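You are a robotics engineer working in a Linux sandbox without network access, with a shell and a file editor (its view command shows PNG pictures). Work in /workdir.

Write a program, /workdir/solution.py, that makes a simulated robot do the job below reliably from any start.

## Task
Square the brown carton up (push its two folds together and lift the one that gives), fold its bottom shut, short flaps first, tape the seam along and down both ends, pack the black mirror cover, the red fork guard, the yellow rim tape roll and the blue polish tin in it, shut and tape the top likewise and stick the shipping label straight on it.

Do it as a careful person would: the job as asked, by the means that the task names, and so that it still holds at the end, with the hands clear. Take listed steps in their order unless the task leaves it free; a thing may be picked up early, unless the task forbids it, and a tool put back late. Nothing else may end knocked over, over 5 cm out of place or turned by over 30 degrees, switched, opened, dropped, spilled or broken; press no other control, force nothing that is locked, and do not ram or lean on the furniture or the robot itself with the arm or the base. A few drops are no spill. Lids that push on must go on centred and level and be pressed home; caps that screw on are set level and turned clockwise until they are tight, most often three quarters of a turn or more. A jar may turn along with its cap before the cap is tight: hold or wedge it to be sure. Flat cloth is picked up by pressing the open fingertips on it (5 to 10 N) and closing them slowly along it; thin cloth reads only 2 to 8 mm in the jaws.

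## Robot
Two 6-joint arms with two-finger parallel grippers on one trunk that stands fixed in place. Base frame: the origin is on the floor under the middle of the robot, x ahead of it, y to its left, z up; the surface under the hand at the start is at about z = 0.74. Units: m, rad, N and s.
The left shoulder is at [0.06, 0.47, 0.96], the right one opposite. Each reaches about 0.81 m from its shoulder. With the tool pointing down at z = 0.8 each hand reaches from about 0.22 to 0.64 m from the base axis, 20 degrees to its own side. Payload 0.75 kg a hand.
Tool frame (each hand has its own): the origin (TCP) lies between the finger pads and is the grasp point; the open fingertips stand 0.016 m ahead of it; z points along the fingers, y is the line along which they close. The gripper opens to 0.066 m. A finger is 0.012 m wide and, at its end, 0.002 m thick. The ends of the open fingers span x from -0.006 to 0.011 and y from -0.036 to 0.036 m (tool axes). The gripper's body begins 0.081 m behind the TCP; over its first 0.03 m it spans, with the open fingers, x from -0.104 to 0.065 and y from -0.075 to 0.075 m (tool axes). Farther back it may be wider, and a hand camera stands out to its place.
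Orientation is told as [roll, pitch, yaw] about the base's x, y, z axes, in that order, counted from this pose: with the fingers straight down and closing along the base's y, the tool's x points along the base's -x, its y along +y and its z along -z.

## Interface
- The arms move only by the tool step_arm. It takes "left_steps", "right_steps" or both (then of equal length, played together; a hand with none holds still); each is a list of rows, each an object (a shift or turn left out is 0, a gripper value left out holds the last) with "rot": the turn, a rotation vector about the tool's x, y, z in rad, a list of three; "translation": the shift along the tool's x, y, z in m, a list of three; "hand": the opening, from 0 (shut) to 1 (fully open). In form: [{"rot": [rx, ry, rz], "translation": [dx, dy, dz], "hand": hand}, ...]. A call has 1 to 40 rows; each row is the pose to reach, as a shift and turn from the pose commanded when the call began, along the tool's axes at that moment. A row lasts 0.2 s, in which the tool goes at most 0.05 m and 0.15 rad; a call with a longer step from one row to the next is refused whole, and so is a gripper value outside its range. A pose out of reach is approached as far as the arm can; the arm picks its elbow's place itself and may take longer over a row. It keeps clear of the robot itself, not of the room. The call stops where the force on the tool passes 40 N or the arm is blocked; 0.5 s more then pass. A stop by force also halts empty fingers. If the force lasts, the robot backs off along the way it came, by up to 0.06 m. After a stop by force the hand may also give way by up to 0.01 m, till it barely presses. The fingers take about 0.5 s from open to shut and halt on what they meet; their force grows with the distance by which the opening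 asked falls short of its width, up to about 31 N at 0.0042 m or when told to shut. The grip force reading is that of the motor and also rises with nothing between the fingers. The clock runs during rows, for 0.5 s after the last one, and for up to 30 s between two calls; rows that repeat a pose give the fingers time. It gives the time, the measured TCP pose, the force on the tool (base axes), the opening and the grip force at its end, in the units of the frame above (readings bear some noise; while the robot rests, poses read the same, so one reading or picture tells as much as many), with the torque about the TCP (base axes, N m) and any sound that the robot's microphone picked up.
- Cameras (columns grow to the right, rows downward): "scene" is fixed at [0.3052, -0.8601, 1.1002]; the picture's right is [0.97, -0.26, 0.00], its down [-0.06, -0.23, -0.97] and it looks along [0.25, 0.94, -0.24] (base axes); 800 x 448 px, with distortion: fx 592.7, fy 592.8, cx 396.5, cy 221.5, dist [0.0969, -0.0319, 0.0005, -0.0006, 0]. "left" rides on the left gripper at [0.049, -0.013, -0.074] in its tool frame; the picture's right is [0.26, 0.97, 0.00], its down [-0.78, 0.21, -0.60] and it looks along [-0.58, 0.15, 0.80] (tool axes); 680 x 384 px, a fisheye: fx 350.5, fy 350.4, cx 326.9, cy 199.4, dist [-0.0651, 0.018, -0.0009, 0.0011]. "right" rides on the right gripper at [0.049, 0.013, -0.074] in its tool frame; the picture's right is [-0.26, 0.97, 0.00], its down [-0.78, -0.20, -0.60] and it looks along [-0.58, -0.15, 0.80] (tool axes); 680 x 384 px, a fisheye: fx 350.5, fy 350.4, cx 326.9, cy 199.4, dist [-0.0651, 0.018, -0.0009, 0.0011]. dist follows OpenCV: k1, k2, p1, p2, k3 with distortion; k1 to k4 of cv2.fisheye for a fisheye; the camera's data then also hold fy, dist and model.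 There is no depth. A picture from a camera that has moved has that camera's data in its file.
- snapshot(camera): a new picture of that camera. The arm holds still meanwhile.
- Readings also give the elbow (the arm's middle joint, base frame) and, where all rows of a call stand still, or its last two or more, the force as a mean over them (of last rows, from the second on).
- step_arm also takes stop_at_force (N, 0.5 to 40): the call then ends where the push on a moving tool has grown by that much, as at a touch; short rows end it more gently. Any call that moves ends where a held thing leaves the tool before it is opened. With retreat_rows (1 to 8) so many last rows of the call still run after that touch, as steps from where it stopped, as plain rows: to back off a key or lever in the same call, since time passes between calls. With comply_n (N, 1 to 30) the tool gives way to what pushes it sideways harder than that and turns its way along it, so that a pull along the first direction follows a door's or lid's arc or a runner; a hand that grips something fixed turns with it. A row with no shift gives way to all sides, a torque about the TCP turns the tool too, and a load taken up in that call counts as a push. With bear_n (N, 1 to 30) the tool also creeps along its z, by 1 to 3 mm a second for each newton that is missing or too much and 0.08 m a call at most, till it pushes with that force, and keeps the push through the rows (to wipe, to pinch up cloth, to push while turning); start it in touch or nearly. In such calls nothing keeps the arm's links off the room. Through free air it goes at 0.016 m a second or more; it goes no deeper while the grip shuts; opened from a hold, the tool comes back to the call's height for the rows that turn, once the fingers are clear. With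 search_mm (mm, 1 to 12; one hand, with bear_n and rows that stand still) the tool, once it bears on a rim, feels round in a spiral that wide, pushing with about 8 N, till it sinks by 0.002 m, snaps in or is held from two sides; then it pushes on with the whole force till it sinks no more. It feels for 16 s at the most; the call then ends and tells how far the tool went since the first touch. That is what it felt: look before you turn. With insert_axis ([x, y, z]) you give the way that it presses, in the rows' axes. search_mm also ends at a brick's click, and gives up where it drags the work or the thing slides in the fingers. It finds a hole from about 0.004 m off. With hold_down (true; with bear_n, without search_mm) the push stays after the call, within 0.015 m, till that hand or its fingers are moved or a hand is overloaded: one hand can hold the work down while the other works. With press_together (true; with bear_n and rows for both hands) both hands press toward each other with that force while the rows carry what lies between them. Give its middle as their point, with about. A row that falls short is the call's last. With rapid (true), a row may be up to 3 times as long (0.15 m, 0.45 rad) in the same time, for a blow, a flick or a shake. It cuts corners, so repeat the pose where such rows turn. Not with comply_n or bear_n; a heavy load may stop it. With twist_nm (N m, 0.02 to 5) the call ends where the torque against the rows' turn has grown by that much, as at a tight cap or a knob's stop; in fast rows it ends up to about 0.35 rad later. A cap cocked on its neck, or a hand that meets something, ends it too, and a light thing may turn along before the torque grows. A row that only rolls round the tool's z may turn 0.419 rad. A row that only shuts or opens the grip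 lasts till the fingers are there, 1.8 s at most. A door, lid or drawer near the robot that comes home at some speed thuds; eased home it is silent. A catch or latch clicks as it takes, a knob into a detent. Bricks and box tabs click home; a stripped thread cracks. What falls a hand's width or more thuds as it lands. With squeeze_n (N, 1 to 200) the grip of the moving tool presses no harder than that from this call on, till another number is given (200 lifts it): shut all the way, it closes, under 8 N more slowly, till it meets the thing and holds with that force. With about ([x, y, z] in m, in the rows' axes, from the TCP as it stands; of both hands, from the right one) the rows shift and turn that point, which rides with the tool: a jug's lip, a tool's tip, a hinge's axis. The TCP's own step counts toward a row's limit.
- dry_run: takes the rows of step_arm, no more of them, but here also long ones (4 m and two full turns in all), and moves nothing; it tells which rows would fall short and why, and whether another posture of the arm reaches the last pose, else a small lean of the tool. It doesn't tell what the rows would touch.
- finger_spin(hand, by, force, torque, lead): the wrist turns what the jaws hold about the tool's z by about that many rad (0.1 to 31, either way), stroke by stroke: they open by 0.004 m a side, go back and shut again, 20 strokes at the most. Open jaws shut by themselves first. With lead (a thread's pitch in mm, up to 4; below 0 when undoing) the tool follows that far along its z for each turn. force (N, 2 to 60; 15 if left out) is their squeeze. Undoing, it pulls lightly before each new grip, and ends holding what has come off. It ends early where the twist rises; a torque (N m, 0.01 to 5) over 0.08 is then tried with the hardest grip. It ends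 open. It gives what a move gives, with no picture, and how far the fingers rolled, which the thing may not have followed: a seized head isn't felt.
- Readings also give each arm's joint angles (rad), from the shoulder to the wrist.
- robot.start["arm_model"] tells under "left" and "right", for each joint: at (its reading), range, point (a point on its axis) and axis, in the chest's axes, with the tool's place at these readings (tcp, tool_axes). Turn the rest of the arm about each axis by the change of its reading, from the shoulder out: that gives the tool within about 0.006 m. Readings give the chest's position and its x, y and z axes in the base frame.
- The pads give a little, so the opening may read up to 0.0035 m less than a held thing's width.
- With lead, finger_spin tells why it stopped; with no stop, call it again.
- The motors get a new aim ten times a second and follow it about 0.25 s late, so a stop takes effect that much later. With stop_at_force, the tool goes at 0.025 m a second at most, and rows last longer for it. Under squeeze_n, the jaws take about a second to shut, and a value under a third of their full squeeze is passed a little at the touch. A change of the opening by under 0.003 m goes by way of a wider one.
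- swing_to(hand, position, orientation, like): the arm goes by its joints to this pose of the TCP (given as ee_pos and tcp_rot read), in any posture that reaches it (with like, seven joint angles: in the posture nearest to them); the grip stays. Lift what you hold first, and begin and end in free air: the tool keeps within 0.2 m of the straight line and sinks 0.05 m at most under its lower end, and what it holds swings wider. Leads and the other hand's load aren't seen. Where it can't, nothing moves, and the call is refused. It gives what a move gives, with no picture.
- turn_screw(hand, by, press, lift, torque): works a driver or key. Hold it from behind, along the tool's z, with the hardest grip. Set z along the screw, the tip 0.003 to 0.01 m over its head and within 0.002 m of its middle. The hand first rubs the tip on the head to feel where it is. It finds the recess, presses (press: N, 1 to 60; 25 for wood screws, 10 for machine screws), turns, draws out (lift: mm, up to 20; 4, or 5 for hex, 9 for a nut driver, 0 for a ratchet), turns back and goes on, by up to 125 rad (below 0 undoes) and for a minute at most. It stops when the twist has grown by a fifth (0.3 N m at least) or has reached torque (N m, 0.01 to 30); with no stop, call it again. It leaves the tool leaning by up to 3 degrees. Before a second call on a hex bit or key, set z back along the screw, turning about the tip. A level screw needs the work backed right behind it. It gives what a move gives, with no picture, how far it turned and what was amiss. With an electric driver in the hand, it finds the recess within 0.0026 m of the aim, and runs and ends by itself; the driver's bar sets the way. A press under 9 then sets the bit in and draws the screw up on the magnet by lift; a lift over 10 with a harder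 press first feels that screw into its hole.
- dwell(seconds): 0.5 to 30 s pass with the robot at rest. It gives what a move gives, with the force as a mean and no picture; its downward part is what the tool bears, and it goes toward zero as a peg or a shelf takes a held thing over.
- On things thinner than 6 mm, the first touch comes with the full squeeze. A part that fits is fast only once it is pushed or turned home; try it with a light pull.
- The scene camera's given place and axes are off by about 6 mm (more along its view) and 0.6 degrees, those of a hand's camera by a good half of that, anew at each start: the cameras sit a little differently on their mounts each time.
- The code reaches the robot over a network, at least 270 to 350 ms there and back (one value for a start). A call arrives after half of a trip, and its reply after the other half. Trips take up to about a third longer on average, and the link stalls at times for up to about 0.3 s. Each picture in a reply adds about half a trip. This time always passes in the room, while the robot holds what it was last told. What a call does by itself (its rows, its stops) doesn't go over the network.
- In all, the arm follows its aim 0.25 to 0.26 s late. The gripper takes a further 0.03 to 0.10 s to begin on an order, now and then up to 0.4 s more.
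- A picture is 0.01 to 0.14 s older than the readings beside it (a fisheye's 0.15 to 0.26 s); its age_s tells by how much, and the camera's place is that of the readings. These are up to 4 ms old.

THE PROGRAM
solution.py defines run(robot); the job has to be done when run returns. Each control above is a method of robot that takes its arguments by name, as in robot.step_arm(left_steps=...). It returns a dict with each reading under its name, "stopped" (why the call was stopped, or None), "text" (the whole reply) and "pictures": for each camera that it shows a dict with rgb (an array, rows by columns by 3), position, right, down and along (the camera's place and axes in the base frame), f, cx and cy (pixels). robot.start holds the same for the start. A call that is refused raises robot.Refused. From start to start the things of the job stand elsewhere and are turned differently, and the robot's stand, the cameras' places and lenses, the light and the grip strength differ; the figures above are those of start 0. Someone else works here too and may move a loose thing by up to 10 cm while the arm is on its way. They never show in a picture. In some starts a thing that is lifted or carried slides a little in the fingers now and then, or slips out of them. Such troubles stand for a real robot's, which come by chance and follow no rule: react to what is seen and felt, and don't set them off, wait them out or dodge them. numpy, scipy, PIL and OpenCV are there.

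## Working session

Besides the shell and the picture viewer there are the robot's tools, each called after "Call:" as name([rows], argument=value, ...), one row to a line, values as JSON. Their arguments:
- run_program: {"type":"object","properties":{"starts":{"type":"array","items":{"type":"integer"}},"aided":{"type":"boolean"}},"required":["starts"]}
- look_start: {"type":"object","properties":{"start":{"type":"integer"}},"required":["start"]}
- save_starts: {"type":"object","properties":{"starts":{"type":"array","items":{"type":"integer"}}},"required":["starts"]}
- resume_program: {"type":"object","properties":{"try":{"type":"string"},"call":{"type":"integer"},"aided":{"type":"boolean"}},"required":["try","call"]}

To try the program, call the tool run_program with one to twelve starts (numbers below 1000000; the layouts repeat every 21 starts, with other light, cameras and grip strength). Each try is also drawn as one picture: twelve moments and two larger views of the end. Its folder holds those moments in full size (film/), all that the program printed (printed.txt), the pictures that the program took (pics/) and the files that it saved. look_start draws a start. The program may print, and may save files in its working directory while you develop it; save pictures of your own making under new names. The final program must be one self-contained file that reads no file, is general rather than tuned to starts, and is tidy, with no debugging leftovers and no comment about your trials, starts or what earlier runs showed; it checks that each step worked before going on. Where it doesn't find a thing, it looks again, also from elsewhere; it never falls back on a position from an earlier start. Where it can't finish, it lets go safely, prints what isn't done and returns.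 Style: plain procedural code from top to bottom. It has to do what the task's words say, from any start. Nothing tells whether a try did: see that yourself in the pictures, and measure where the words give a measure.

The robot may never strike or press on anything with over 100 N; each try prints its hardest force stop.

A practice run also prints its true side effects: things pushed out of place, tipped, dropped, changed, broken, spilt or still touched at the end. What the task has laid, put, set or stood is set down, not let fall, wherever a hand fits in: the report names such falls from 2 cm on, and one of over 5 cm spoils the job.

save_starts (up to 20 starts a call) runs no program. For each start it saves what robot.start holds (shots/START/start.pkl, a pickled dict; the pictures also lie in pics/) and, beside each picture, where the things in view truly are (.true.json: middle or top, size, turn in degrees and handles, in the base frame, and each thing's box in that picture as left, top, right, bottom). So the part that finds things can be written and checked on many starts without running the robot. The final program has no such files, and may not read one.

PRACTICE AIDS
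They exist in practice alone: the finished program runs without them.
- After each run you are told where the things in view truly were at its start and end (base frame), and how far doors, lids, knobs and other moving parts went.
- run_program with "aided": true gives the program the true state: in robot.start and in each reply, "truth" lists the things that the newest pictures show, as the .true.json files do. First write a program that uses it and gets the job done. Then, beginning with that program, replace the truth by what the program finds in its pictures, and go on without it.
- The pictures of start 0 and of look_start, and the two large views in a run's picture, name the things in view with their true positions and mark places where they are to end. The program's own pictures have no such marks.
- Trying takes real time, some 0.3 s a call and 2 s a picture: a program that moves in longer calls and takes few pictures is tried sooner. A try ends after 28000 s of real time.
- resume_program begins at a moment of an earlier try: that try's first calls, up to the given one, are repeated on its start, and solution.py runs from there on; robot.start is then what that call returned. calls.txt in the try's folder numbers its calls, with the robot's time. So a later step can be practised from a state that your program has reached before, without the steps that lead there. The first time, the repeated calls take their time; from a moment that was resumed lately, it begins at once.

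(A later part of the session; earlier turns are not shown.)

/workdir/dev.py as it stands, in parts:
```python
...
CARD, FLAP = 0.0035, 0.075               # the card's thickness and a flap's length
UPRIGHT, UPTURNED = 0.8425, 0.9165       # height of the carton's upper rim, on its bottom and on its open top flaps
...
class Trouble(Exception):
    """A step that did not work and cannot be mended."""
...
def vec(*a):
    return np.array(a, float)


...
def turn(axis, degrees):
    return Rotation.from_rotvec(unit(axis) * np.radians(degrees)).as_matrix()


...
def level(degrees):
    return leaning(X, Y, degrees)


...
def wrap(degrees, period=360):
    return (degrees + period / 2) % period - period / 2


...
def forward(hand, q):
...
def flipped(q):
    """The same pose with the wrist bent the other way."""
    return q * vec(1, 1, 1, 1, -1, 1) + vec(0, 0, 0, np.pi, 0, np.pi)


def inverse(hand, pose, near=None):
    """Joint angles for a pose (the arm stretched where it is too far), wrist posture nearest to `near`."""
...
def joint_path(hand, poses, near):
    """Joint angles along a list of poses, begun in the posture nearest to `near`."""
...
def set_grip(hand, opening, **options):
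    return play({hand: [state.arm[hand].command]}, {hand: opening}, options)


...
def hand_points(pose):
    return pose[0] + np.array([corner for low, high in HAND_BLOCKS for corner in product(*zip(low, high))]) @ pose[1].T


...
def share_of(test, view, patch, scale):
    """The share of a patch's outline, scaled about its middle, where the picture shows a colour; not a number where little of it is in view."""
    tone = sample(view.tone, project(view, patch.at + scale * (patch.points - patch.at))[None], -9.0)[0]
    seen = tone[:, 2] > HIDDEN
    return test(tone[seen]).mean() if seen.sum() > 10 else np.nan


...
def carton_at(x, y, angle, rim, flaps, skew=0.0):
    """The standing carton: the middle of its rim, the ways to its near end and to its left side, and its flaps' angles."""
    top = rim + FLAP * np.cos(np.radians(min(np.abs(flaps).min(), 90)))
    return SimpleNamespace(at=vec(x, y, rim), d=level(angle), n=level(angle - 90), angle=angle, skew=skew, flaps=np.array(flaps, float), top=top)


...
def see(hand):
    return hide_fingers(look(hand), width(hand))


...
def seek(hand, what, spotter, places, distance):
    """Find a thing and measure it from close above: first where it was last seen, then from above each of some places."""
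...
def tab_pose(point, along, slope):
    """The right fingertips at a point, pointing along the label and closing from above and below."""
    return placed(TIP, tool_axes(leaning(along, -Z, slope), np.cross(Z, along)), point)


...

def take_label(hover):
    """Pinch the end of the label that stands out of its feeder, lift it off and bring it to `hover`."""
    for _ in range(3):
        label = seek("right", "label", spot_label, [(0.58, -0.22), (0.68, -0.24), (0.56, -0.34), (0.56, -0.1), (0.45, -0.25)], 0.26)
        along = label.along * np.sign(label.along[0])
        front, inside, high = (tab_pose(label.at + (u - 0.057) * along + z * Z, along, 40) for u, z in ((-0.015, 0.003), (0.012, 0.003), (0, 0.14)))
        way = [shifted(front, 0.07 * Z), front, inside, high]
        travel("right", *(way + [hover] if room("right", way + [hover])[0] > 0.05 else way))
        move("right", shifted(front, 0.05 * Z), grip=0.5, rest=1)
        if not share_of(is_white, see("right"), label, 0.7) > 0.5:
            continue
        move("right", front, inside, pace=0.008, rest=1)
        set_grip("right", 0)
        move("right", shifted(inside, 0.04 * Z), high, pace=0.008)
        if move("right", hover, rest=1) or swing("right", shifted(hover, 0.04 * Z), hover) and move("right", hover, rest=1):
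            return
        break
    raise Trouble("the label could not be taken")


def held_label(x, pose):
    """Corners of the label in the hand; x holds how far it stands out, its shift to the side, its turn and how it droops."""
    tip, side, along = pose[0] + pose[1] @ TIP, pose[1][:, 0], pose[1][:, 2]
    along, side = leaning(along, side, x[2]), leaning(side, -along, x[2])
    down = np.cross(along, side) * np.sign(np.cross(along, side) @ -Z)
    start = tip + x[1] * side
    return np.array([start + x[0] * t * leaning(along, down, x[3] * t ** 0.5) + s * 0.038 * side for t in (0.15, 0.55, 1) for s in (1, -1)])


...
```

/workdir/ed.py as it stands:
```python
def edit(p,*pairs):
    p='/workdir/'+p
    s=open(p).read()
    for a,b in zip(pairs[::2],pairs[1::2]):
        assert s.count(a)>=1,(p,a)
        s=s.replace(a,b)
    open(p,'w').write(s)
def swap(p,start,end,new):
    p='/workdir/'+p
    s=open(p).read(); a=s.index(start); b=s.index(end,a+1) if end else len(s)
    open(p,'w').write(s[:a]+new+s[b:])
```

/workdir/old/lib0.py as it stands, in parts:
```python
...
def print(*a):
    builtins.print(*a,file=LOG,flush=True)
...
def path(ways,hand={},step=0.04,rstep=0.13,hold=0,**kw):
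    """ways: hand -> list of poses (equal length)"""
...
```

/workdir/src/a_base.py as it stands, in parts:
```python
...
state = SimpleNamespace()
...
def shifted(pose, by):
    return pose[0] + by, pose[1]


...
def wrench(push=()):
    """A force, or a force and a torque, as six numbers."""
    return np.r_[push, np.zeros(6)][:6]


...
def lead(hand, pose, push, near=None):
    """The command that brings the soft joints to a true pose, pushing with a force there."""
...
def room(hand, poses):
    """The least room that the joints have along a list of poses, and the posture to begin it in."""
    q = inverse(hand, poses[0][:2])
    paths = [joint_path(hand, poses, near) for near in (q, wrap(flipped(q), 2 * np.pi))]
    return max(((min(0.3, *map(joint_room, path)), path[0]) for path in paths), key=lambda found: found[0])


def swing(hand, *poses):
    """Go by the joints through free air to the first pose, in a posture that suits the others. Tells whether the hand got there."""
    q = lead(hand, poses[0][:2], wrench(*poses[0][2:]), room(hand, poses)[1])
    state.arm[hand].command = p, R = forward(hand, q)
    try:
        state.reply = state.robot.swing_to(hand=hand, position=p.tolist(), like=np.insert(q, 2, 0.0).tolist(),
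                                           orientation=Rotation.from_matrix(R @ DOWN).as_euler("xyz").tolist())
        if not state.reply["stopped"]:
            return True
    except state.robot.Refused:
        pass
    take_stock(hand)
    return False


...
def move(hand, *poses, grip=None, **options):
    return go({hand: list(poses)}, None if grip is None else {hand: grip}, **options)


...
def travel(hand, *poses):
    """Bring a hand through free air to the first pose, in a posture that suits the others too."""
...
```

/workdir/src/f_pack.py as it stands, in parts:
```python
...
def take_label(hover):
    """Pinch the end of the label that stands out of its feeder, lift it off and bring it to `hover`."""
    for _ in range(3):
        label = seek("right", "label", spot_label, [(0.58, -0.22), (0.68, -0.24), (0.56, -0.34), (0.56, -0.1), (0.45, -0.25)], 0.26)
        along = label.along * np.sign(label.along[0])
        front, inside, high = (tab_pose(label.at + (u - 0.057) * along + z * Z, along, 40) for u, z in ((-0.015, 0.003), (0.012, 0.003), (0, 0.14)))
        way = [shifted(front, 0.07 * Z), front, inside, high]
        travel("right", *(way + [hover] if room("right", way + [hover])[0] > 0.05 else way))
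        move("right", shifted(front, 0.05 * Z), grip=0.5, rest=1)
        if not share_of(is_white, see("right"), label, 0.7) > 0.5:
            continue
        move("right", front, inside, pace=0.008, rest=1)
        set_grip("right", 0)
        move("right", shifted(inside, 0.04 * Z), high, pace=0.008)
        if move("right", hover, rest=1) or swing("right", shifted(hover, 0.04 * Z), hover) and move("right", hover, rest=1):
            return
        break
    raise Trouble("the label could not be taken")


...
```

```bash
cd /workdir && python3 - <<'E'
from ed import *
edit('src/f_pack.py',
'''        if move("right", hover, rest=1) or swing("right", shifted(hover, 0.04 * Z), hover) and move("right", hover, rest=1):
            return
        break
''','''        if not swing("right", shifted(hover, 0.03 * Z), near=state.arm["right"].target):
            travel("right", shifted(hover, 0.08 * Z), hover)
        return move("right", hover, rest=1)
''')
edit('src/a_base.py','''def swing(hand, *poses):
    """Go by the joints through free air to the first pose, in a posture that suits the others. Tells whether the hand got there."""
    q = lead(hand, poses[0][:2], wrench(*poses[0][2:]), room(hand, poses)[1])
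''','''def swing(hand, *poses, near=None):
    """Go by the joints through free air to the first pose, in a posture that suits the others or is `near`. Tells whether the hand got there."""
    q = lead(hand, poses[0][:2], wrench(*poses[0][2:]), room(hand, poses)[1] if near is None else near)
''')
E
./mk 072_start12 383
```

```text
(no output)
```

Call:
resume_program(try="072_start12", call=383, aided=true)

```text
start 12: the program ran to its end; ended at 959 s after 33 calls; force stops 0; side effects: ct label is still touched; picture: runs/075_start12/film.png
truly, at the start (base frame, m): brown carton middle [0.431, 0.087, 0.742], turned -92.0 degrees; black mirror cover middle [0.305, 0.249, 0.755], turned -178.0 degrees; brown carton inside top [0.387, 0.089, 0.818], turned -92.0 degrees; red fork guard middle [0.467, 0.389, 0.753], turned 66.0 degrees; yellow rim tape roll middle [0.312, 0.422, 0.75], turned 31.0 degrees; blue polish tin middle [0.316, 0.319, 0.754], turned -177.0 degrees; shipping label middle [0.657, -0.249, 0.815], turned -58.0 degrees; brown carton back bottom flap middle [0.337, -0.059, 0.751], turned to 0.0 degrees (shut 90.0, open 0.0); brown carton front bottom flap middle [0.343, 0.091, 0.742], turned to 0.0 degrees (shut 90.0, open 0.0); brown carton right bottom flap middle [0.34, -0.089, 0.744], turned to -0.0 degrees (shut 90.0, open 0.0); brown carton left bottom flap middle [0.348, 0.121, 0.748], turned to 0.0 degrees (shut 90.0, open 0.0); brown carton back wall middle [0.426, -0.062, 0.751], turned to 178.0 degrees (shut 90.0, open 0.0); brown carton right wall middle [0.425, -0.093, 0.744], turned to 2.0 degrees (shut 90.0, open 0.0); brown carton left wall middle [0.432, 0.118, 0.748], turned to 2.0 degrees (shut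 90.0, open 0.0); brown carton back top flap middle [0.515, -0.066, 0.751], turned to 0.0 degrees (shut 90.0, open 0.0); brown carton right top flap middle [0.51, -0.095, 0.744], turned to -0.0 degrees (shut 90.0, open 0.0)
truly, at the end (base frame, m): brown carton middle [0.398, 0.034, 0.792], turned -25.0 degrees; shipping label middle [0.286, -0.443, 0.974], turned -60.0 degrees; red tape gun middle [0.402, -0.318, 0.769], turned 10.0 degrees; red tail lens middle [0.283, -0.665, 0.752], turned -90.0 degrees; red tail lamp middle [0.441, -0.654, 0.76], turned -90.0 degrees; brown carton back wall middle [0.339, -0.107, 0.792], turned to 91.8 degrees (shut 90.0, open 0.0); brown carton back top flap middle [0.354, -0.073, 0.843], turned to 90.2 degrees (shut 90.0, open 0.0); red lamp lead middle [0.374, -0.708, 0.761]; lead board middle [0.467, -0.692, 0.749], turned -90.0 degrees; orange indicator lens middle [0.283, -0.765, 0.754], turned -90.0 degrees
truly, parts that move: brown carton back bottom flap turns from 90 (shut) to 0 (open) degrees: 0 at the start, 0 to 90 on the way, 90 at the end; brown carton front bottom flap turns from 90 (shut) to 0 (open) degrees: 0 at the start, 0 to 0 on the way, 0 at the end; brown carton right bottom flap turns from 90 (shut) to 0 (open) degrees: -0 at the start, -0 to -0 on the way, -0 at the end; brown carton left bottom flap turns from 90 (shut) to 0 (open) degrees: 0 at the start, 0 to 0 on the way, 0 at the end; brown carton back wall turns from 90 (shut) to 0 (open) degrees: 178 at the start, 91.8 to 178 on the way, 91.8 at the end; brown carton right wall turns from 90 (shut) to 0 (open) degrees: 2 at the start, 2 to 88.2 on the way, 88.2 at the end; brown carton left wall turns from 90 (shut) to 0 (open) degrees: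 2 at the start, 2 to 88.2 on the way, 88.2 at the end; brown carton back top flap turns from 90 (shut) to 0 (open) degrees: 0 at the start, 0 to 90.2 on the way, 90.2 at the end
the right arm finds no way
```

```bash
cd /workdir && cut -c1-250 runs/075_start12/log.txt
```

```text
> #383 t908 stick_label
    < #390 seek = patch([ 0.662 -0.242] h33.0 115x78) | feeder [ 0.679 -0.236  0.777] y-58.0 t0, gun [ 0.402 -0.318  0.769] y10.0 t0, label [ 0.657 -0.249  0.815] y-58.0 t0
   !! #396 refused swing_to it found no way there; nothing moved [ 1.32  0.53  0.    1.33  2.24 -1.55  0.4 ]
   !! #396 refused swing_to it found no way there; nothing moved [ 1.32  0.48  0.    1.24  2.23 -1.63  0.28]
      ~ #397 True R e[ 5 -1 24] F[4 1 0]
   !! #397 refused swing_to it found no way there; nothing moved [ 1.3   0.23  0.    1.59  2.23 -1.55  0.35]
      ~ #398 True R e[ 2 -2 14] F[4 1 0]
   !! #398 refused swing_to it found no way there; nothing moved [ 1.32  0.48  0.    1.24  2.23 -1.63  0.28]
      ~ #399 True R e[ 1 -2 14] F[-5 -2  0]
   !! #399 refused swing_to it found no way there; nothing moved [ 1.23 -0.14  0.    2.    2.21 -1.48  0.34]
      ~ #400 True R e[1 4 8] F[5 2 0]
   !! #400 refused swing_to it found no way there; nothing moved [ 1.23 -0.12  0.    1.98  2.21 -1.48  0.34]
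      ~ #401 True R e[ 1 -3 13] F[2 1 3]
   !! #401 refused swing_to it found no way there; nothing moved [ 1.23 -0.12  0.    1.98  2.21 -1.48  0.34]
   !! #402 refused swing_to it found no way there; nothing moved [ 0.91 -0.75  0.    2.37  2.21 -1.33 -0.04]
      ~ #403 True R e[-5 -7  6] F[1 0 1]
   !! #403 refused swing_to it found no way there; nothing moved [ 0.91 -0.74  0.    2.37  2.21 -1.33 -0.04]
> #403 t953 let_go
< #407 let_go = None 
```

```bash
cd /workdir && python3 - <<'E'
from ed import *
swap('src/f_pack.py','def take_label(hover):','def held_label(','''def taking(label, twist):
    """The poses that take the label, the hand turned by `twist` from its length: above its end, before it, astride it, and up."""
    along = label.along * np.sign(label.along[0])
    stages = (-0.015, 0.053), (-0.015, 0.003), (0.012, 0.003), (0.012, 0.043), (0, 0.14)
    return [tab_pose(label.at + (u - 0.057) * along + z * Z, turn(Z, twist) @ along, 40) for u, z in stages]


def take_label():
    """Pinch the end of the label that stands out of its feeder and lift it off, with the wrist never quite straight."""
    for _ in range(3):
        label = seek("right", "label", spot_label, [(0.58, -0.22), (0.68, -0.24), (0.56, -0.34), (0.56, -0.1), (0.45, -0.25)], 0.26)
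        ways = [taking(label, twist) for twist in (0, -4, 4, -8, 8, -12, 12)]
        above, *way = max(ways, key=lambda way: min(0.18, *[abs(q[4]) for q in joint_path("right", way, None)]))
        travel("right", shifted(above, 0.02 * Z), *way)
        move("right", above, grip=0.5, rest=1)
        if share_of(is_white, see("right"), label, 0.7) > 0.5 and move("right", *way[:2], pace=0.008, rest=1):
            set_grip("right", 0)
            move("right", *way[2:], pace=0.008)
            return
    raise Trouble("the label could not be taken")


''')
edit('src/f_pack.py','''        take_label(hover)
''','''        take_label()
        move("right", *joint_way("right", hover), rest=1)
''')
edit('src/a_base.py','''def swing(hand, *poses, near=None):
    """Go by the joints through free air to the first pose, in a posture that suits the others or is `near`. Tells whether the hand got there."""
    q = lead(hand, poses[0][:2], wrench(*poses[0][2:]), room(hand, poses)[1] if near is None else near)
''','''def joint_way(hand, pose):
    """Poses that lead a hand to a pose by its joints, the wrist staying bent the same way."""
    now, q = state.arm[hand].target, inverse(hand, pose)
    q = q if now[4] > 0 else wrap(flipped(q), 2 * np.pi)
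    return [forward(hand, on_way) for on_way in np.linspace(now, q, 2 + int(np.abs(q - now).max() / 0.2))[1:]]


def swing(hand, *poses):
    """Go by the joints through free air to the first pose, in a posture that suits the others. Tells whether the hand got there."""
    q = lead(hand, poses[0][:2], wrench(*poses[0][2:]), room(hand, poses)[1])
''')
E
./mk 072_start12 383; cat > tmp/t20.py <<'E'
import sys; sys.path.insert(0,'.')
from dev import *
L=[(0.725,-0.276,-78),(0.673,-0.232,-113),(0.535,-0.185,-90),(0.56,-0.274,-100),(0.617,-0.238,-116),(0.588,-0.155,-86),(0.657,-0.249,-58),(0.593,-0.215,-70),(0.655,-0.244,-125),(0.672,-0.184,-108),(0.556,-0.264,-75),(0.6,-0.24,-64),(0.673,-0.23,-87)]
box=carton_at(0.365,-0.035,157,UPRIGHT,[88]*4)
middle, al = box.at - 0.036 * box.n + CARD / 2 * Z, -box.d
hover = tab_pose(middle - 0.025 * al + 0.105 * Z, al, 32)
state.arm={'right':SimpleNamespace()}
for x,y,a in L:
    label=SimpleNamespace(along=level(a+90), at=vec(x,y,0.815))
    tw=max((0, -4, 4, -8, 8, -12, 12), key=lambda t: min(0.18, *[abs(q[4]) for q in joint_path("right", taking(label,t), None)]))
    way=taking(label,tw); r,q=room('right',way); P=np.array(joint_path('right',way,q)); state.arm['right'].target=P[-1]
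    W=joint_way('right',hover)
    print(x,y,a+90,tw,'room %.2f'%r,P[0][3:].round(2),P[-1][3:].round(2),'minq5 %.2f'%abs(P[:,4]).min(),len(W),'low %.3f'%min(hand_points(p)[:,2].min() for p in W),'label end %.3f'%min((p[0]+p[1][:,2]*0.12)[2] for p in W),'x %.2f'%max((p[0]+p[1][:,2]*0.12)[0] for p in W))
E
python3 tmp/t20.py
```

```text
0.725 -0.276 12 -8 room 0.30 [ 2.02 -0.25 -0.27] [ 2.59 -0.43 -0.87] minq5 0.22 7 low 0.882 label end 0.837 x 0.70
0.673 -0.232 -23 0 room 0.30 [ 2.11 -0.92  0.11] [ 2.24 -1.03 -0.14] minq5 0.85 4 low 0.903 label end 0.878 x 0.62
0.535 -0.185 0 0 room 0.30 [ 1.73 -0.63  0.45] [ 2.06 -0.7   0.01] minq5 0.59 5 low 0.907 label end 0.887 x 0.54
0.56 -0.274 -10 0 room 0.30 [ 1.71 -0.65  0.5 ] [ 2.04 -0.71  0.05] minq5 0.61 5 low 0.907 label end 0.889 x 0.57
0.617 -0.238 -26 0 room 0.30 [ 2.08 -0.97  0.28] [ 2.2  -1.07  0.03] minq5 0.89 4 low 0.906 label end 0.884 x 0.58
0.588 -0.155 4 0 room 0.30 [ 1.79 -0.54  0.26] [ 2.16 -0.63 -0.19] minq5 0.50 5 low 0.903 label end 0.876 x 0.58
0.657 -0.249 32 0 room 0.30 [ 1.55  0.25 -0.2 ] [0.75 0.36 0.65] minq5 0.24 17 low 0.858 label end 0.768 x 0.65
0.593 -0.215 20 -4 room 0.30 [ 1.08 -0.22  0.66] [ 2.35 -0.26 -0.63] minq5 0.19 7 low 0.892 label end 0.853 x 0.60
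0.655 -0.244 -35 0 room 0.26 [ 2.19 -1.15  0.18] [ 2.25 -1.27 -0.03] minq5 1.07 4 low 0.906 label end 0.884 x 0.61
0.672 -0.184 -18 0 room 0.28 [ 2.14 -0.91  0.05] [ 2.27 -1.04 -0.2 ] minq5 0.85 4 low 0.903 label end 0.876 x 0.62
0.556 -0.264 15 -4 room 0.30 [ 0.97 -0.3   0.84] [ 2.1  -0.28 -0.34] minq5 0.24 7 low 0.906 label end 0.877 x 0.58
0.6 -0.24 26 8 room 0.30 [ 1.97  0.25 -0.61] [0.87 0.29 0.53] minq5 0.23 17 low 0.861 label end 0.768 x 0.59
0.673 -0.23 3 0 room 0.30 [ 1.82 -0.38  0.06] [ 2.32 -0.49 -0.5 ] minq5 0.35 6 low 0.893 label end 0.858 x 0.65
```

```bash
cd /workdir && python3 - <<'E'
from ed import *
edit('src/f_pack.py','''(0.012, 0.043), (0, 0.14)
''','''(0.012, 0.043), (0, 0.14), (-0.03, 0.24)
''','''        move("right", *joint_way("right", hover), rest=1)
''','''        move("right", *joint_way("right", shifted(hover, 0.12 * Z)), hover, pace=0.02, rest=1)
''','''            move("right", *way[2:], pace=0.008)
''','''            move("right", *way[2:4], pace=0.008)
            move("right", way[4], pace=0.02)
''')
E
./mk 072_start12 383; sed -i "s/W=joint_way('right',hover)/W=joint_way('right',shifted(hover,0.12*Z)); print('%.2f'%min(map(joint_room,joint_path('right',W+[hover],P[-1]))),end=' ')/" tmp/t20.py; python3 tmp/t20.py
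```

```text
0.09 0.725 -0.276 12 -8 room 0.24 [ 2.02 -0.25 -0.27] [ 2.76 -0.64 -1.06] minq5 0.22 7 low 0.995 label end 0.951 x 0.68
0.09 0.673 -0.232 -23 0 room 0.30 [ 2.11 -0.92  0.11] [ 2.33 -1.25 -0.32] minq5 0.85 4 low 1.015 label end 0.987 x 0.60
0.09 0.535 -0.185 0 0 room 0.30 [ 1.73 -0.63  0.45] [ 2.29 -0.92 -0.28] minq5 0.59 4 low 1.020 label end 0.993 x 0.51
0.09 0.56 -0.274 -10 0 room 0.30 [ 1.71 -0.65  0.5 ] [ 2.28 -0.94 -0.25] minq5 0.61 4 low 1.022 label end 0.995 x 0.54
0.09 0.617 -0.238 -26 0 room 0.30 [ 2.08 -0.97  0.28] [ 2.28 -1.29 -0.16] minq5 0.89 3 low 1.018 label end 0.993 x 0.55
0.09 0.588 -0.155 4 0 room 0.30 [ 1.79 -0.54  0.26] [ 2.37 -0.84 -0.46] minq5 0.50 5 low 1.014 label end 0.984 x 0.56
0.01 0.657 -0.249 32 0 room 0.30 [ 1.55  0.25 -0.2 ] [0.48 0.6  0.94] minq5 0.24 20 low 0.973 label end 0.896 x 0.63
0.09 0.593 -0.215 20 -4 room 0.26 [ 1.08 -0.22  0.66] [ 2.74 -0.52 -1.04] minq5 0.19 6 low 1.003 label end 0.959 x 0.57
0.09 0.655 -0.244 -35 0 room 0.26 [ 2.19 -1.15  0.18] [ 2.29 -1.5  -0.23] minq5 1.07 4 low 1.018 label end 0.991 x 0.59
0.09 0.672 -0.184 -18 0 room 0.28 [ 2.14 -0.91  0.05] [ 2.35 -1.25 -0.37] minq5 0.85 3 low 1.014 label end 0.987 x 0.58
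0.09 0.556 -0.264 15 -4 room 0.30 [ 0.97 -0.3   0.84] [ 2.62 -0.54 -0.89] minq5 0.24 6 low 1.013 label end 0.973 x 0.54
0.01 0.6 -0.24 26 8 room 0.30 [ 1.97  0.25 -0.61] [0.47 0.54 0.96] minq5 0.23 20 low 0.979 label end 0.902 x 0.57
0.09 0.673 -0.23 3 0 room 0.30 [ 1.82 -0.38  0.06] [ 2.54 -0.71 -0.75] minq5 0.35 6 low 1.005 label end 0.969 x 0.63
```

```bash
cd /workdir && sed -i 's/shifted(hover, 0.12 \* Z)), hover/shifted(hover, 0.09 * Z)), hover/' src/f_pack.py && ./mk 072_start12 383
```

```text
(no output)
```

Call:
resume_program(try="072_start12", call=383, aided=true)

```text
start 12: the program ran to its end; ended at 1019 s after 46 calls; force stops 0; side effects: none; picture: runs/076_start12/film.png
truly, at the start (base frame, m): brown carton middle [0.431, 0.087, 0.742], turned -92.0 degrees; black mirror cover middle [0.305, 0.249, 0.755], turned -178.0 degrees; brown carton inside top [0.387, 0.089, 0.818], turned -92.0 degrees; red fork guard middle [0.467, 0.389, 0.753], turned 66.0 degrees; yellow rim tape roll middle [0.312, 0.422, 0.75], turned 31.0 degrees; blue polish tin middle [0.316, 0.319, 0.754], turned -177.0 degrees; shipping label middle [0.657, -0.249, 0.815], turned -58.0 degrees; brown carton back bottom flap middle [0.337, -0.059, 0.751], turned to 0.0 degrees (shut 90.0, open 0.0); brown carton front bottom flap middle [0.343, 0.091, 0.742], turned to 0.0 degrees (shut 90.0, open 0.0); brown carton right bottom flap middle [0.34, -0.089, 0.744], turned to -0.0 degrees (shut 90.0, open 0.0); brown carton left bottom flap middle [0.348, 0.121, 0.748], turned to 0.0 degrees (shut 90.0, open 0.0); brown carton back wall middle [0.426, -0.062, 0.751], turned to 178.0 degrees (shut 90.0, open 0.0); brown carton right wall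 middle [0.425, -0.093, 0.744], turned to 2.0 degrees (shut 90.0, open 0.0); brown carton left wall middle [0.432, 0.118, 0.748], turned to 2.0 degrees (shut 90.0, open 0.0); brown carton back top flap middle [0.515, -0.066, 0.751], turned to 0.0 degrees (shut 90.0, open 0.0); brown carton right top flap middle [0.51, -0.095, 0.744], turned to -0.0 degrees (shut 90.0, open 0.0)
truly, at the end (base frame, m): brown carton middle [0.399, 0.035, 0.792], turned -25.0 degrees; shipping label middle [0.353, -0.067, 0.845], turned -115.0 degrees; red tape gun middle [0.402, -0.318, 0.769], turned 10.0 degrees; red tail lens middle [0.283, -0.665, 0.752], turned -90.0 degrees; red tail lamp middle [0.441, -0.654, 0.76], turned -90.0 degrees; brown carton back wall middle [0.338, -0.106, 0.792], turned to 91.8 degrees (shut 90.0, open 0.0); brown carton back top flap middle [0.354, -0.071, 0.843], turned to 90.3 degrees (shut 90.0, open 0.0); red lamp lead middle [0.374, -0.708, 0.761]; brown carton right top flap middle [0.43, -0.065, 0.839], turned to 90.5 degrees (shut 90.0, open 0.0); lead board middle [0.467, -0.692, 0.749], turned -90.0 degrees; orange indicator lens middle [0.283, -0.765, 0.754], turned -90.0 degrees
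truly, parts that move: brown carton back bottom flap turns from 90 (shut) to 0 (open) degrees: 0 at the start, 0 to 90 on the way, 90 at the end; brown carton front bottom flap turns from 90 (shut) to 0 (open) degrees: 0 at the start, 0 to 0 on the way, 0 at the end; brown carton right bottom flap turns from 90 (shut) to 0 (open) degrees: -0 at the start, -0 to -0 on the way, -0 at the end; brown carton left bottom flap turns from 90 (shut) to 0 (open) degrees: 0 at the start, 0 to 0 on the way, 0 at the end; brown carton back wall turns from 90 (shut) to 0 (open) degrees: 178 at the start, 91.8 to 178 on the way, 91.8 at the end; brown carton right wall turns from 90 (shut) to 0 (open) degrees: 2 at the start, 2 to 88.2 on the way, 88.2 at the end; brown carton left wall turns from 90 (shut) to 0 (open) degrees: 2 at the start, 2 to 88.2 on the way, 88.2 at the end; brown carton back top flap turns from 90 (shut) to 0 (open) degrees: 0 at the start, 0 to 90.3 on the way, 90.3 at the end
```

```bash
cd /workdir && cut -c1-250 runs/076_start12/log.txt
```

```text
> #383 t908 stick_label
    < #390 seek = patch([ 0.662 -0.242] h33.1 115x78) | feeder [ 0.679 -0.236  0.777] y-58.0 t0, gun [ 0.402 -0.318  0.769] y10.0 t0, label [ 0.657 -0.249  0.815] y-58.0 t0
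  < #397 take_label = None 
    < #403 agreement = 0.765 
  < #403 fit_shape = [ 0.112 -0.001  0.463 10.915] 
    ~ #414 True L e[ 4  1 -7] F[ 7 -7 -1]
< #425 stick_label = None 
> #425 t0 let_go
< #429 let_go = None 
```

```bash
cd /workdir && mkdir -p old/src_076 && cp src/* old/src_076/ && cat src/[a-y]*.py > solution.py && python3 - <<'E'
import ast,re
src=open('solution.py').read(); t=ast.parse(src)
names=[n.name for n in t.body if isinstance(n,(ast.FunctionDef,ast.ClassDef))]+[x.id for n in t.body if isinstance(n,ast.Assign) for tg in n.targets for x in ast.walk(tg) if isinstance(x,ast.Name)]
print([n for n in names if len(re.findall(r'\b%s\b'%n,src))<2], len(src.splitlines()), max(map(len,src.splitlines())))
E
python3 -m pyflakes solution.py 2>&1 | head
```

```text
[] 1722 165
python3.13: No module named pyflakes
```

Call:
run_program(starts=[105,106,107,108,109,110,111,112,113,114,115,116])

```text
start 105: the program ran to its end; ended at 1098 s after 450 calls; force stops 0; side effects: none; picture: runs/077_start105/film.png
truly, at the start (base frame, m): brown carton middle [0.426, 0.128, 0.742], turned -71.0 degrees; black mirror cover middle [0.632, 0.313, 0.755], turned -8.0 degrees; brown carton inside top [0.384, 0.114, 0.818], turned -71.0 degrees; red fork guard middle [0.435, 0.402, 0.753], turned 23.0 degrees; yellow rim tape roll middle [0.579, 0.471, 0.75], turned -164.0 degrees; blue polish tin middle [0.699, 0.405, 0.754], turned 161.0 degrees; shipping label middle [0.725, -0.276, 0.815], turned -78.0 degrees; brown carton back bottom flap middle [0.391, -0.042, 0.751], turned to 0.0 degrees (shut 90.0, open 0.0); brown carton right bottom flap middle [0.405, -0.069, 0.744], turned to -0.0 degrees (shut 90.0, open 0.0); brown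 carton back wall middle [0.475, -0.013, 0.751], turned to 178.0 degrees (shut 90.0, open 0.0); brown carton front bottom flap middle [0.342, 0.1, 0.742], turned to 0.0 degrees (shut 90.0, open 0.0); brown carton right wall middle [0.485, -0.042, 0.744], turned to 2.0 degrees (shut 90.0, open 0.0); brown carton left bottom flap middle [0.336, 0.129, 0.748], turned to 0.0 degrees (shut 90.0, open 0.0); brown carton left wall middle [0.416, 0.157, 0.748], turned to 2.0 degrees (shut 90.0, open 0.0); brown carton left top flap middle [0.497, 0.185, 0.748], turned to 0.0 degrees (shut 90.0, open 0.0); brown carton back top flap middle [0.559, 0.016, 0.751], turned to 0.0 degrees (shut 90.0, open 0.0)
truly, at the end (base frame, m): brown carton middle [0.397, 0.032, 0.792], turned -23.0 degrees; shipping label middle [0.352, -0.066, 0.845], turned -114.0 degrees; red tape gun middle [0.513, -0.351, 0.769], turned 0.0 degrees; red tail lens middle [0.383, -0.665, 0.752], turned -90.0 degrees; brown carton back wall middle [0.34, -0.111, 0.792], turned to 91.6 degrees (shut 90.0, open 0.0); brown carton back top flap middle [0.355, -0.076, 0.843], turned to 90.3 degrees (shut 90.0, open 0.0); brown carton right top flap middle [0.432, -0.067, 0.839], turned to 90.7 degrees (shut 90.0, open 0.0); red tail lamp middle [0.541, -0.654, 0.76], turned -90.0 degrees
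truly, parts that move: brown carton back bottom flap turns from 90 (shut) to 0 (open) degrees: 0 at the start, -67.9 to 90.3 on the way, 90 at the end; brown carton right bottom flap turns from 90 (shut) to 0 (open) degrees: -0 at the start, -0 to 140.9 on the way, 89.7 at the end; brown carton back wall turns from 90 (shut) to 0 (open) degrees: 178 at the start, 45 to 178 on the way, 91.6 at the end; brown carton front bottom flap turns from 90 (shut) to 0 (open) degrees: 0 at the start, -67.7 to 90.3 on the way, 90 at the end; brown carton right wall turns from 90 (shut) to 0 (open) degrees: 2 at the start, 2 to 135 on the way, 88.4 at the end; brown carton left bottom flap turns from 90 (shut) to 0 (open) degrees: 0 at the start, 0 to 148.6 on the way, 89.7 at the end; brown carton left wall turns from 90 (shut) to 0 (open) degrees: 2 at the start, 2 to 135 on the way, 88.4 at the end; brown carton left top flap turns from 90 (shut) to 0 (open) degrees: 0 at the start, 0 to 140.8 on the way, 90 at the end

start 106: the program ran to its end; ended at 1030 s after 445 calls; force stops 0; side effects: none; picture: runs/077_start106/film.png
truly, at the start (base frame, m): brown carton middle [0.451, 0.129, 0.742], turned -109.0 degrees; black mirror cover middle [0.334, 0.344, 0.755], turned 83.0 degrees; brown carton inside top [0.409, 0.143, 0.818], turned -109.0 degrees; red fork guard middle [0.459, 0.377, 0.753], turned 171.0 degrees; yellow rim tape roll middle [0.692, 0.37, 0.75], turned -98.0 degrees; blue polish tin middle [0.594, 0.303, 0.754], turned 123.0 degrees; shipping label middle [0.672, -0.233, 0.815], turned -113.0 degrees; brown carton back bottom flap middle [0.319, 0.015, 0.751], turned to 0.0 degrees (shut 90.0, open 0.0); brown carton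 back wall middle [0.404, -0.013, 0.751], turned to 178.0 degrees (shut 90.0, open 0.0); brown carton front bottom flap middle [0.367, 0.157, 0.742], turned to 0.0 degrees (shut 90.0, open 0.0); brown carton back top flap middle [0.488, -0.042, 0.751], turned to 0.0 degrees (shut 90.0, open 0.0); brown carton left bottom flap middle [0.38, 0.184, 0.748], turned to 0.0 degrees (shut 90.0, open 0.0); brown carton left wall middle [0.461, 0.157, 0.748], turned to 2.0 degrees (shut 90.0, open 0.0); brown carton front top flap middle [0.536, 0.1, 0.742], turned to 0.0 degrees (shut 90.0, open 0.0); brown carton left top flap middle [0.541, 0.13, 0.748], turned to 0.0 degrees (shut 90.0, open 0.0); red tape gun middle [0.431, -0.354, 0.769], turned 13.0 degrees
truly, at the end (base frame, m): brown carton middle [0.399, 0.033, 0.792], turned -22.0 degrees; shipping label middle [0.354, -0.066, 0.845], turned -114.0 degrees; red tape gun middle [0.431, -0.362, 0.769], turned 4.0 degrees; red tail lens middle [0.283, -0.665, 0.752], turned -90.0 degrees; red tail lamp middle [0.441, -0.654, 0.76], turned -90.0 degrees; brown carton back wall middle [0.344, -0.11, 0.792], turned to 91.2 degrees (shut 90.0, open 0.0); red lamp lead middle [0.374, -0.708, 0.761]; brown carton back top flap middle [0.359, -0.075, 0.843], turned to 90.3 degrees (shut 90.0, open 0.0); lead board middle [0.467, -0.692, 0.749], turned -90.0 degrees; brown carton right top flap middle [0.435, -0.065, 0.838], turned to 91.0 degrees (shut 90.0, open 0.0); orange indicator lens middle [0.283, -0.765, 0.754], turned -90.0 degrees; green lamp lead middle [0.504, -0.708, 0.761]
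truly, parts that move: brown carton back bottom flap turns from 90 (shut) to 0 (open) degrees: 0 at the start, -68 to 90.3 on the way, 90 at the end; brown carton back wall turns from 90 (shut) to 0 (open) degrees: 178 at the start, 45 to 178 on the way, 91.2 at the end; brown carton front bottom flap turns from 90 (shut) to 0 (open) degrees: 0 at the start, -67.7 to 90.3 on the way, 90 at the end; brown carton back top flap turns from 90 (shut) to 0 (open) degrees: 0 at the start, -68.3 to 90.3 on the way, 90.3 at the end; brown carton left bottom flap turns from 90 (shut) to 0 (open) degrees: 0 at the start, 0 to 148.4 on the way, 89.7 at the end; brown carton left wall turns from 90 (shut) to 0 (open) degrees: 2 at the start, 2 to 135 on the way, 88.8 at the end; brown carton front top flap turns from 90 (shut) to 0 (open) degrees: 0 at the start, -68.3 to 90.3 on the way, 90.3 at the end; brown carton left top flap turns from 90 (shut) to 0 (open) degrees: 0 at the start, 0 to 140 on the way, 90 at the end

start 107: the program ran to its end; ended at 1037 s after 421 calls; force stops 0; side effects: none; picture: runs/077_start107/film.png
truly, at the start (base frame, m): brown carton middle [0.448, 0.077, 0.742], turned -79.0 degrees; black mirror cover middle [0.278, 0.262, 0.755], turned -98.0 degrees; brown carton inside top [0.404, 0.068, 0.818], turned -79.0 degrees; red fork guard middle [0.436, 0.275, 0.753], turned 139.0 degrees; yellow rim tape roll middle [0.631, 0.224, 0.75], turned 159.0 degrees; blue polish tin middle [0.566, 0.493, 0.754], turned -73.0 degrees; shipping label middle [0.68, -0.219, 0.815], turned -107.0 degrees; brown carton back bottom flap middle [0.391, -0.088, 0.751], turned to 0.0 degrees (shut 90.0, open 0.0); brown carton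 right bottom flap middle [0.4, -0.117, 0.744], turned to -0.0 degrees (shut 90.0, open 0.0); brown carton front bottom flap middle [0.361, 0.059, 0.742], turned to 0.0 degrees (shut 90.0, open 0.0); brown carton back wall middle [0.478, -0.07, 0.751], turned to 178.0 degrees (shut 90.0, open 0.0); brown carton left bottom flap middle [0.359, 0.089, 0.748], turned to 0.0 degrees (shut 90.0, open 0.0); brown carton left wall middle [0.442, 0.106, 0.748], turned to 2.0 degrees (shut 90.0, open 0.0); brown carton back top flap middle [0.565, -0.053, 0.751], turned to 0.0 degrees (shut 90.0, open 0.0); brown carton right top flap middle [0.567, -0.083, 0.744], turned to -0.0 degrees (shut 90.0, open 0.0); brown carton front top flap middle [0.535, 0.094, 0.742], turned to 0.0 degrees (shut 90.0, open 0.0)
truly, at the end (base frame, m): brown carton middle [0.385, 0.041, 0.792], turned -22.0 degrees; shipping label middle [0.344, -0.061, 0.845], turned -113.0 degrees; red tape gun middle [0.427, -0.296, 0.769], turned 5.0 degrees; red tail lens middle [0.283, -0.665, 0.752], turned -90.0 degrees; brown carton back wall middle [0.331, -0.103, 0.792], turned to 91.3 degrees (shut 90.0, open 0.0); brown carton back top flap middle [0.345, -0.067, 0.843], turned to 90.3 degrees (shut 90.0, open 0.0); red lamp lead middle [0.374, -0.708, 0.761]; brown carton right top flap middle [0.421, -0.057, 0.839], turned to 90.1 degrees (shut 90.0, open 0.0); lead board middle [0.467, -0.692, 0.749], turned -90.0 degrees; orange indicator lens middle [0.283, -0.765, 0.754], turned -90.0 degrees
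truly, parts that move: brown carton back bottom flap turns from 90 (shut) to 0 (open) degrees: 0 at the start, -68.3 to 90.3 on the way, 90 at the end; brown carton right bottom flap turns from 90 (shut) to 0 (open) degrees: -0 at the start, -0 to 140.5 on the way, 89.7 at the end; brown carton front bottom flap turns from 90 (shut) to 0 (open) degrees: 0 at the start, -68.2 to 90.3 on the way, 90 at the end; brown carton back wall turns from 90 (shut) to 0 (open) degrees: 178 at the start, 45 to 178 on the way, 91.3 at the end; brown carton left bottom flap turns from 90 (shut) to 0 (open) degrees: 0 at the start, 0 to 147.8 on the way, 89.7 at the end; brown carton left wall turns from 90 (shut) to 0 (open) degrees: 2 at the start, 2 to 135 on the way, 88.7 at the end; brown carton back top flap turns from 90 (shut) to 0 (open) degrees: 0 at the start, -68.4 to 90.3 on the way, 90.3 at the end; brown carton right top flap turns from 90 (shut) to 0 (open) degrees: -0 at the start, -0 to 148.9 on the way, 90.1 at the end

start 108: the program ran to its end; ended at 1033 s after 430 calls; force stops 0; side effects: none; picture: runs/077_start108/film.png
truly, at the start (base frame, m): brown carton middle [0.38, 0.145, 0.742], turned -90.0 degrees; black mirror cover middle [0.309, 0.455, 0.755], turned -99.0 degrees; brown carton inside top [0.335, 0.145, 0.818], turned -90.0 degrees; red fork guard middle [0.476, 0.427, 0.753], turned 81.0 degrees; yellow rim tape roll middle [0.571, 0.298, 0.75], turned 112.0 degrees; blue polish tin middle [0.444, 0.308, 0.754], turned 96.0 degrees; shipping label middle [0.535, -0.185, 0.815], turned -90.0 degrees; brown carton back bottom flap middle [0.291, -0.005, 0.751], turned to 0.0 degrees (shut 90.0, open 0.0);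 brown carton right bottom flap middle [0.295, -0.035, 0.744], turned to -0.0 degrees (shut 90.0, open 0.0); brown carton back wall middle [0.38, -0.005, 0.751], turned to 178.0 degrees (shut 90.0, open 0.0); brown carton right wall middle [0.38, -0.035, 0.744], turned to 2.0 degrees (shut 90.0, open 0.0); brown carton front bottom flap middle [0.291, 0.145, 0.742], turned to 0.0 degrees (shut 90.0, open 0.0); brown carton left bottom flap middle [0.295, 0.175, 0.748], turned to 0.0 degrees (shut 90.0, open 0.0); brown carton back top flap middle [0.469, -0.005, 0.751], turned to 0.0 degrees (shut 90.0, open 0.0); brown carton right top flap middle [0.465, -0.035, 0.744], turned to -0.0 degrees (shut 90.0, open 0.0); brown carton left wall middle [0.38, 0.175, 0.748], turned to 2.0 degrees (shut 90.0, open 0.0)
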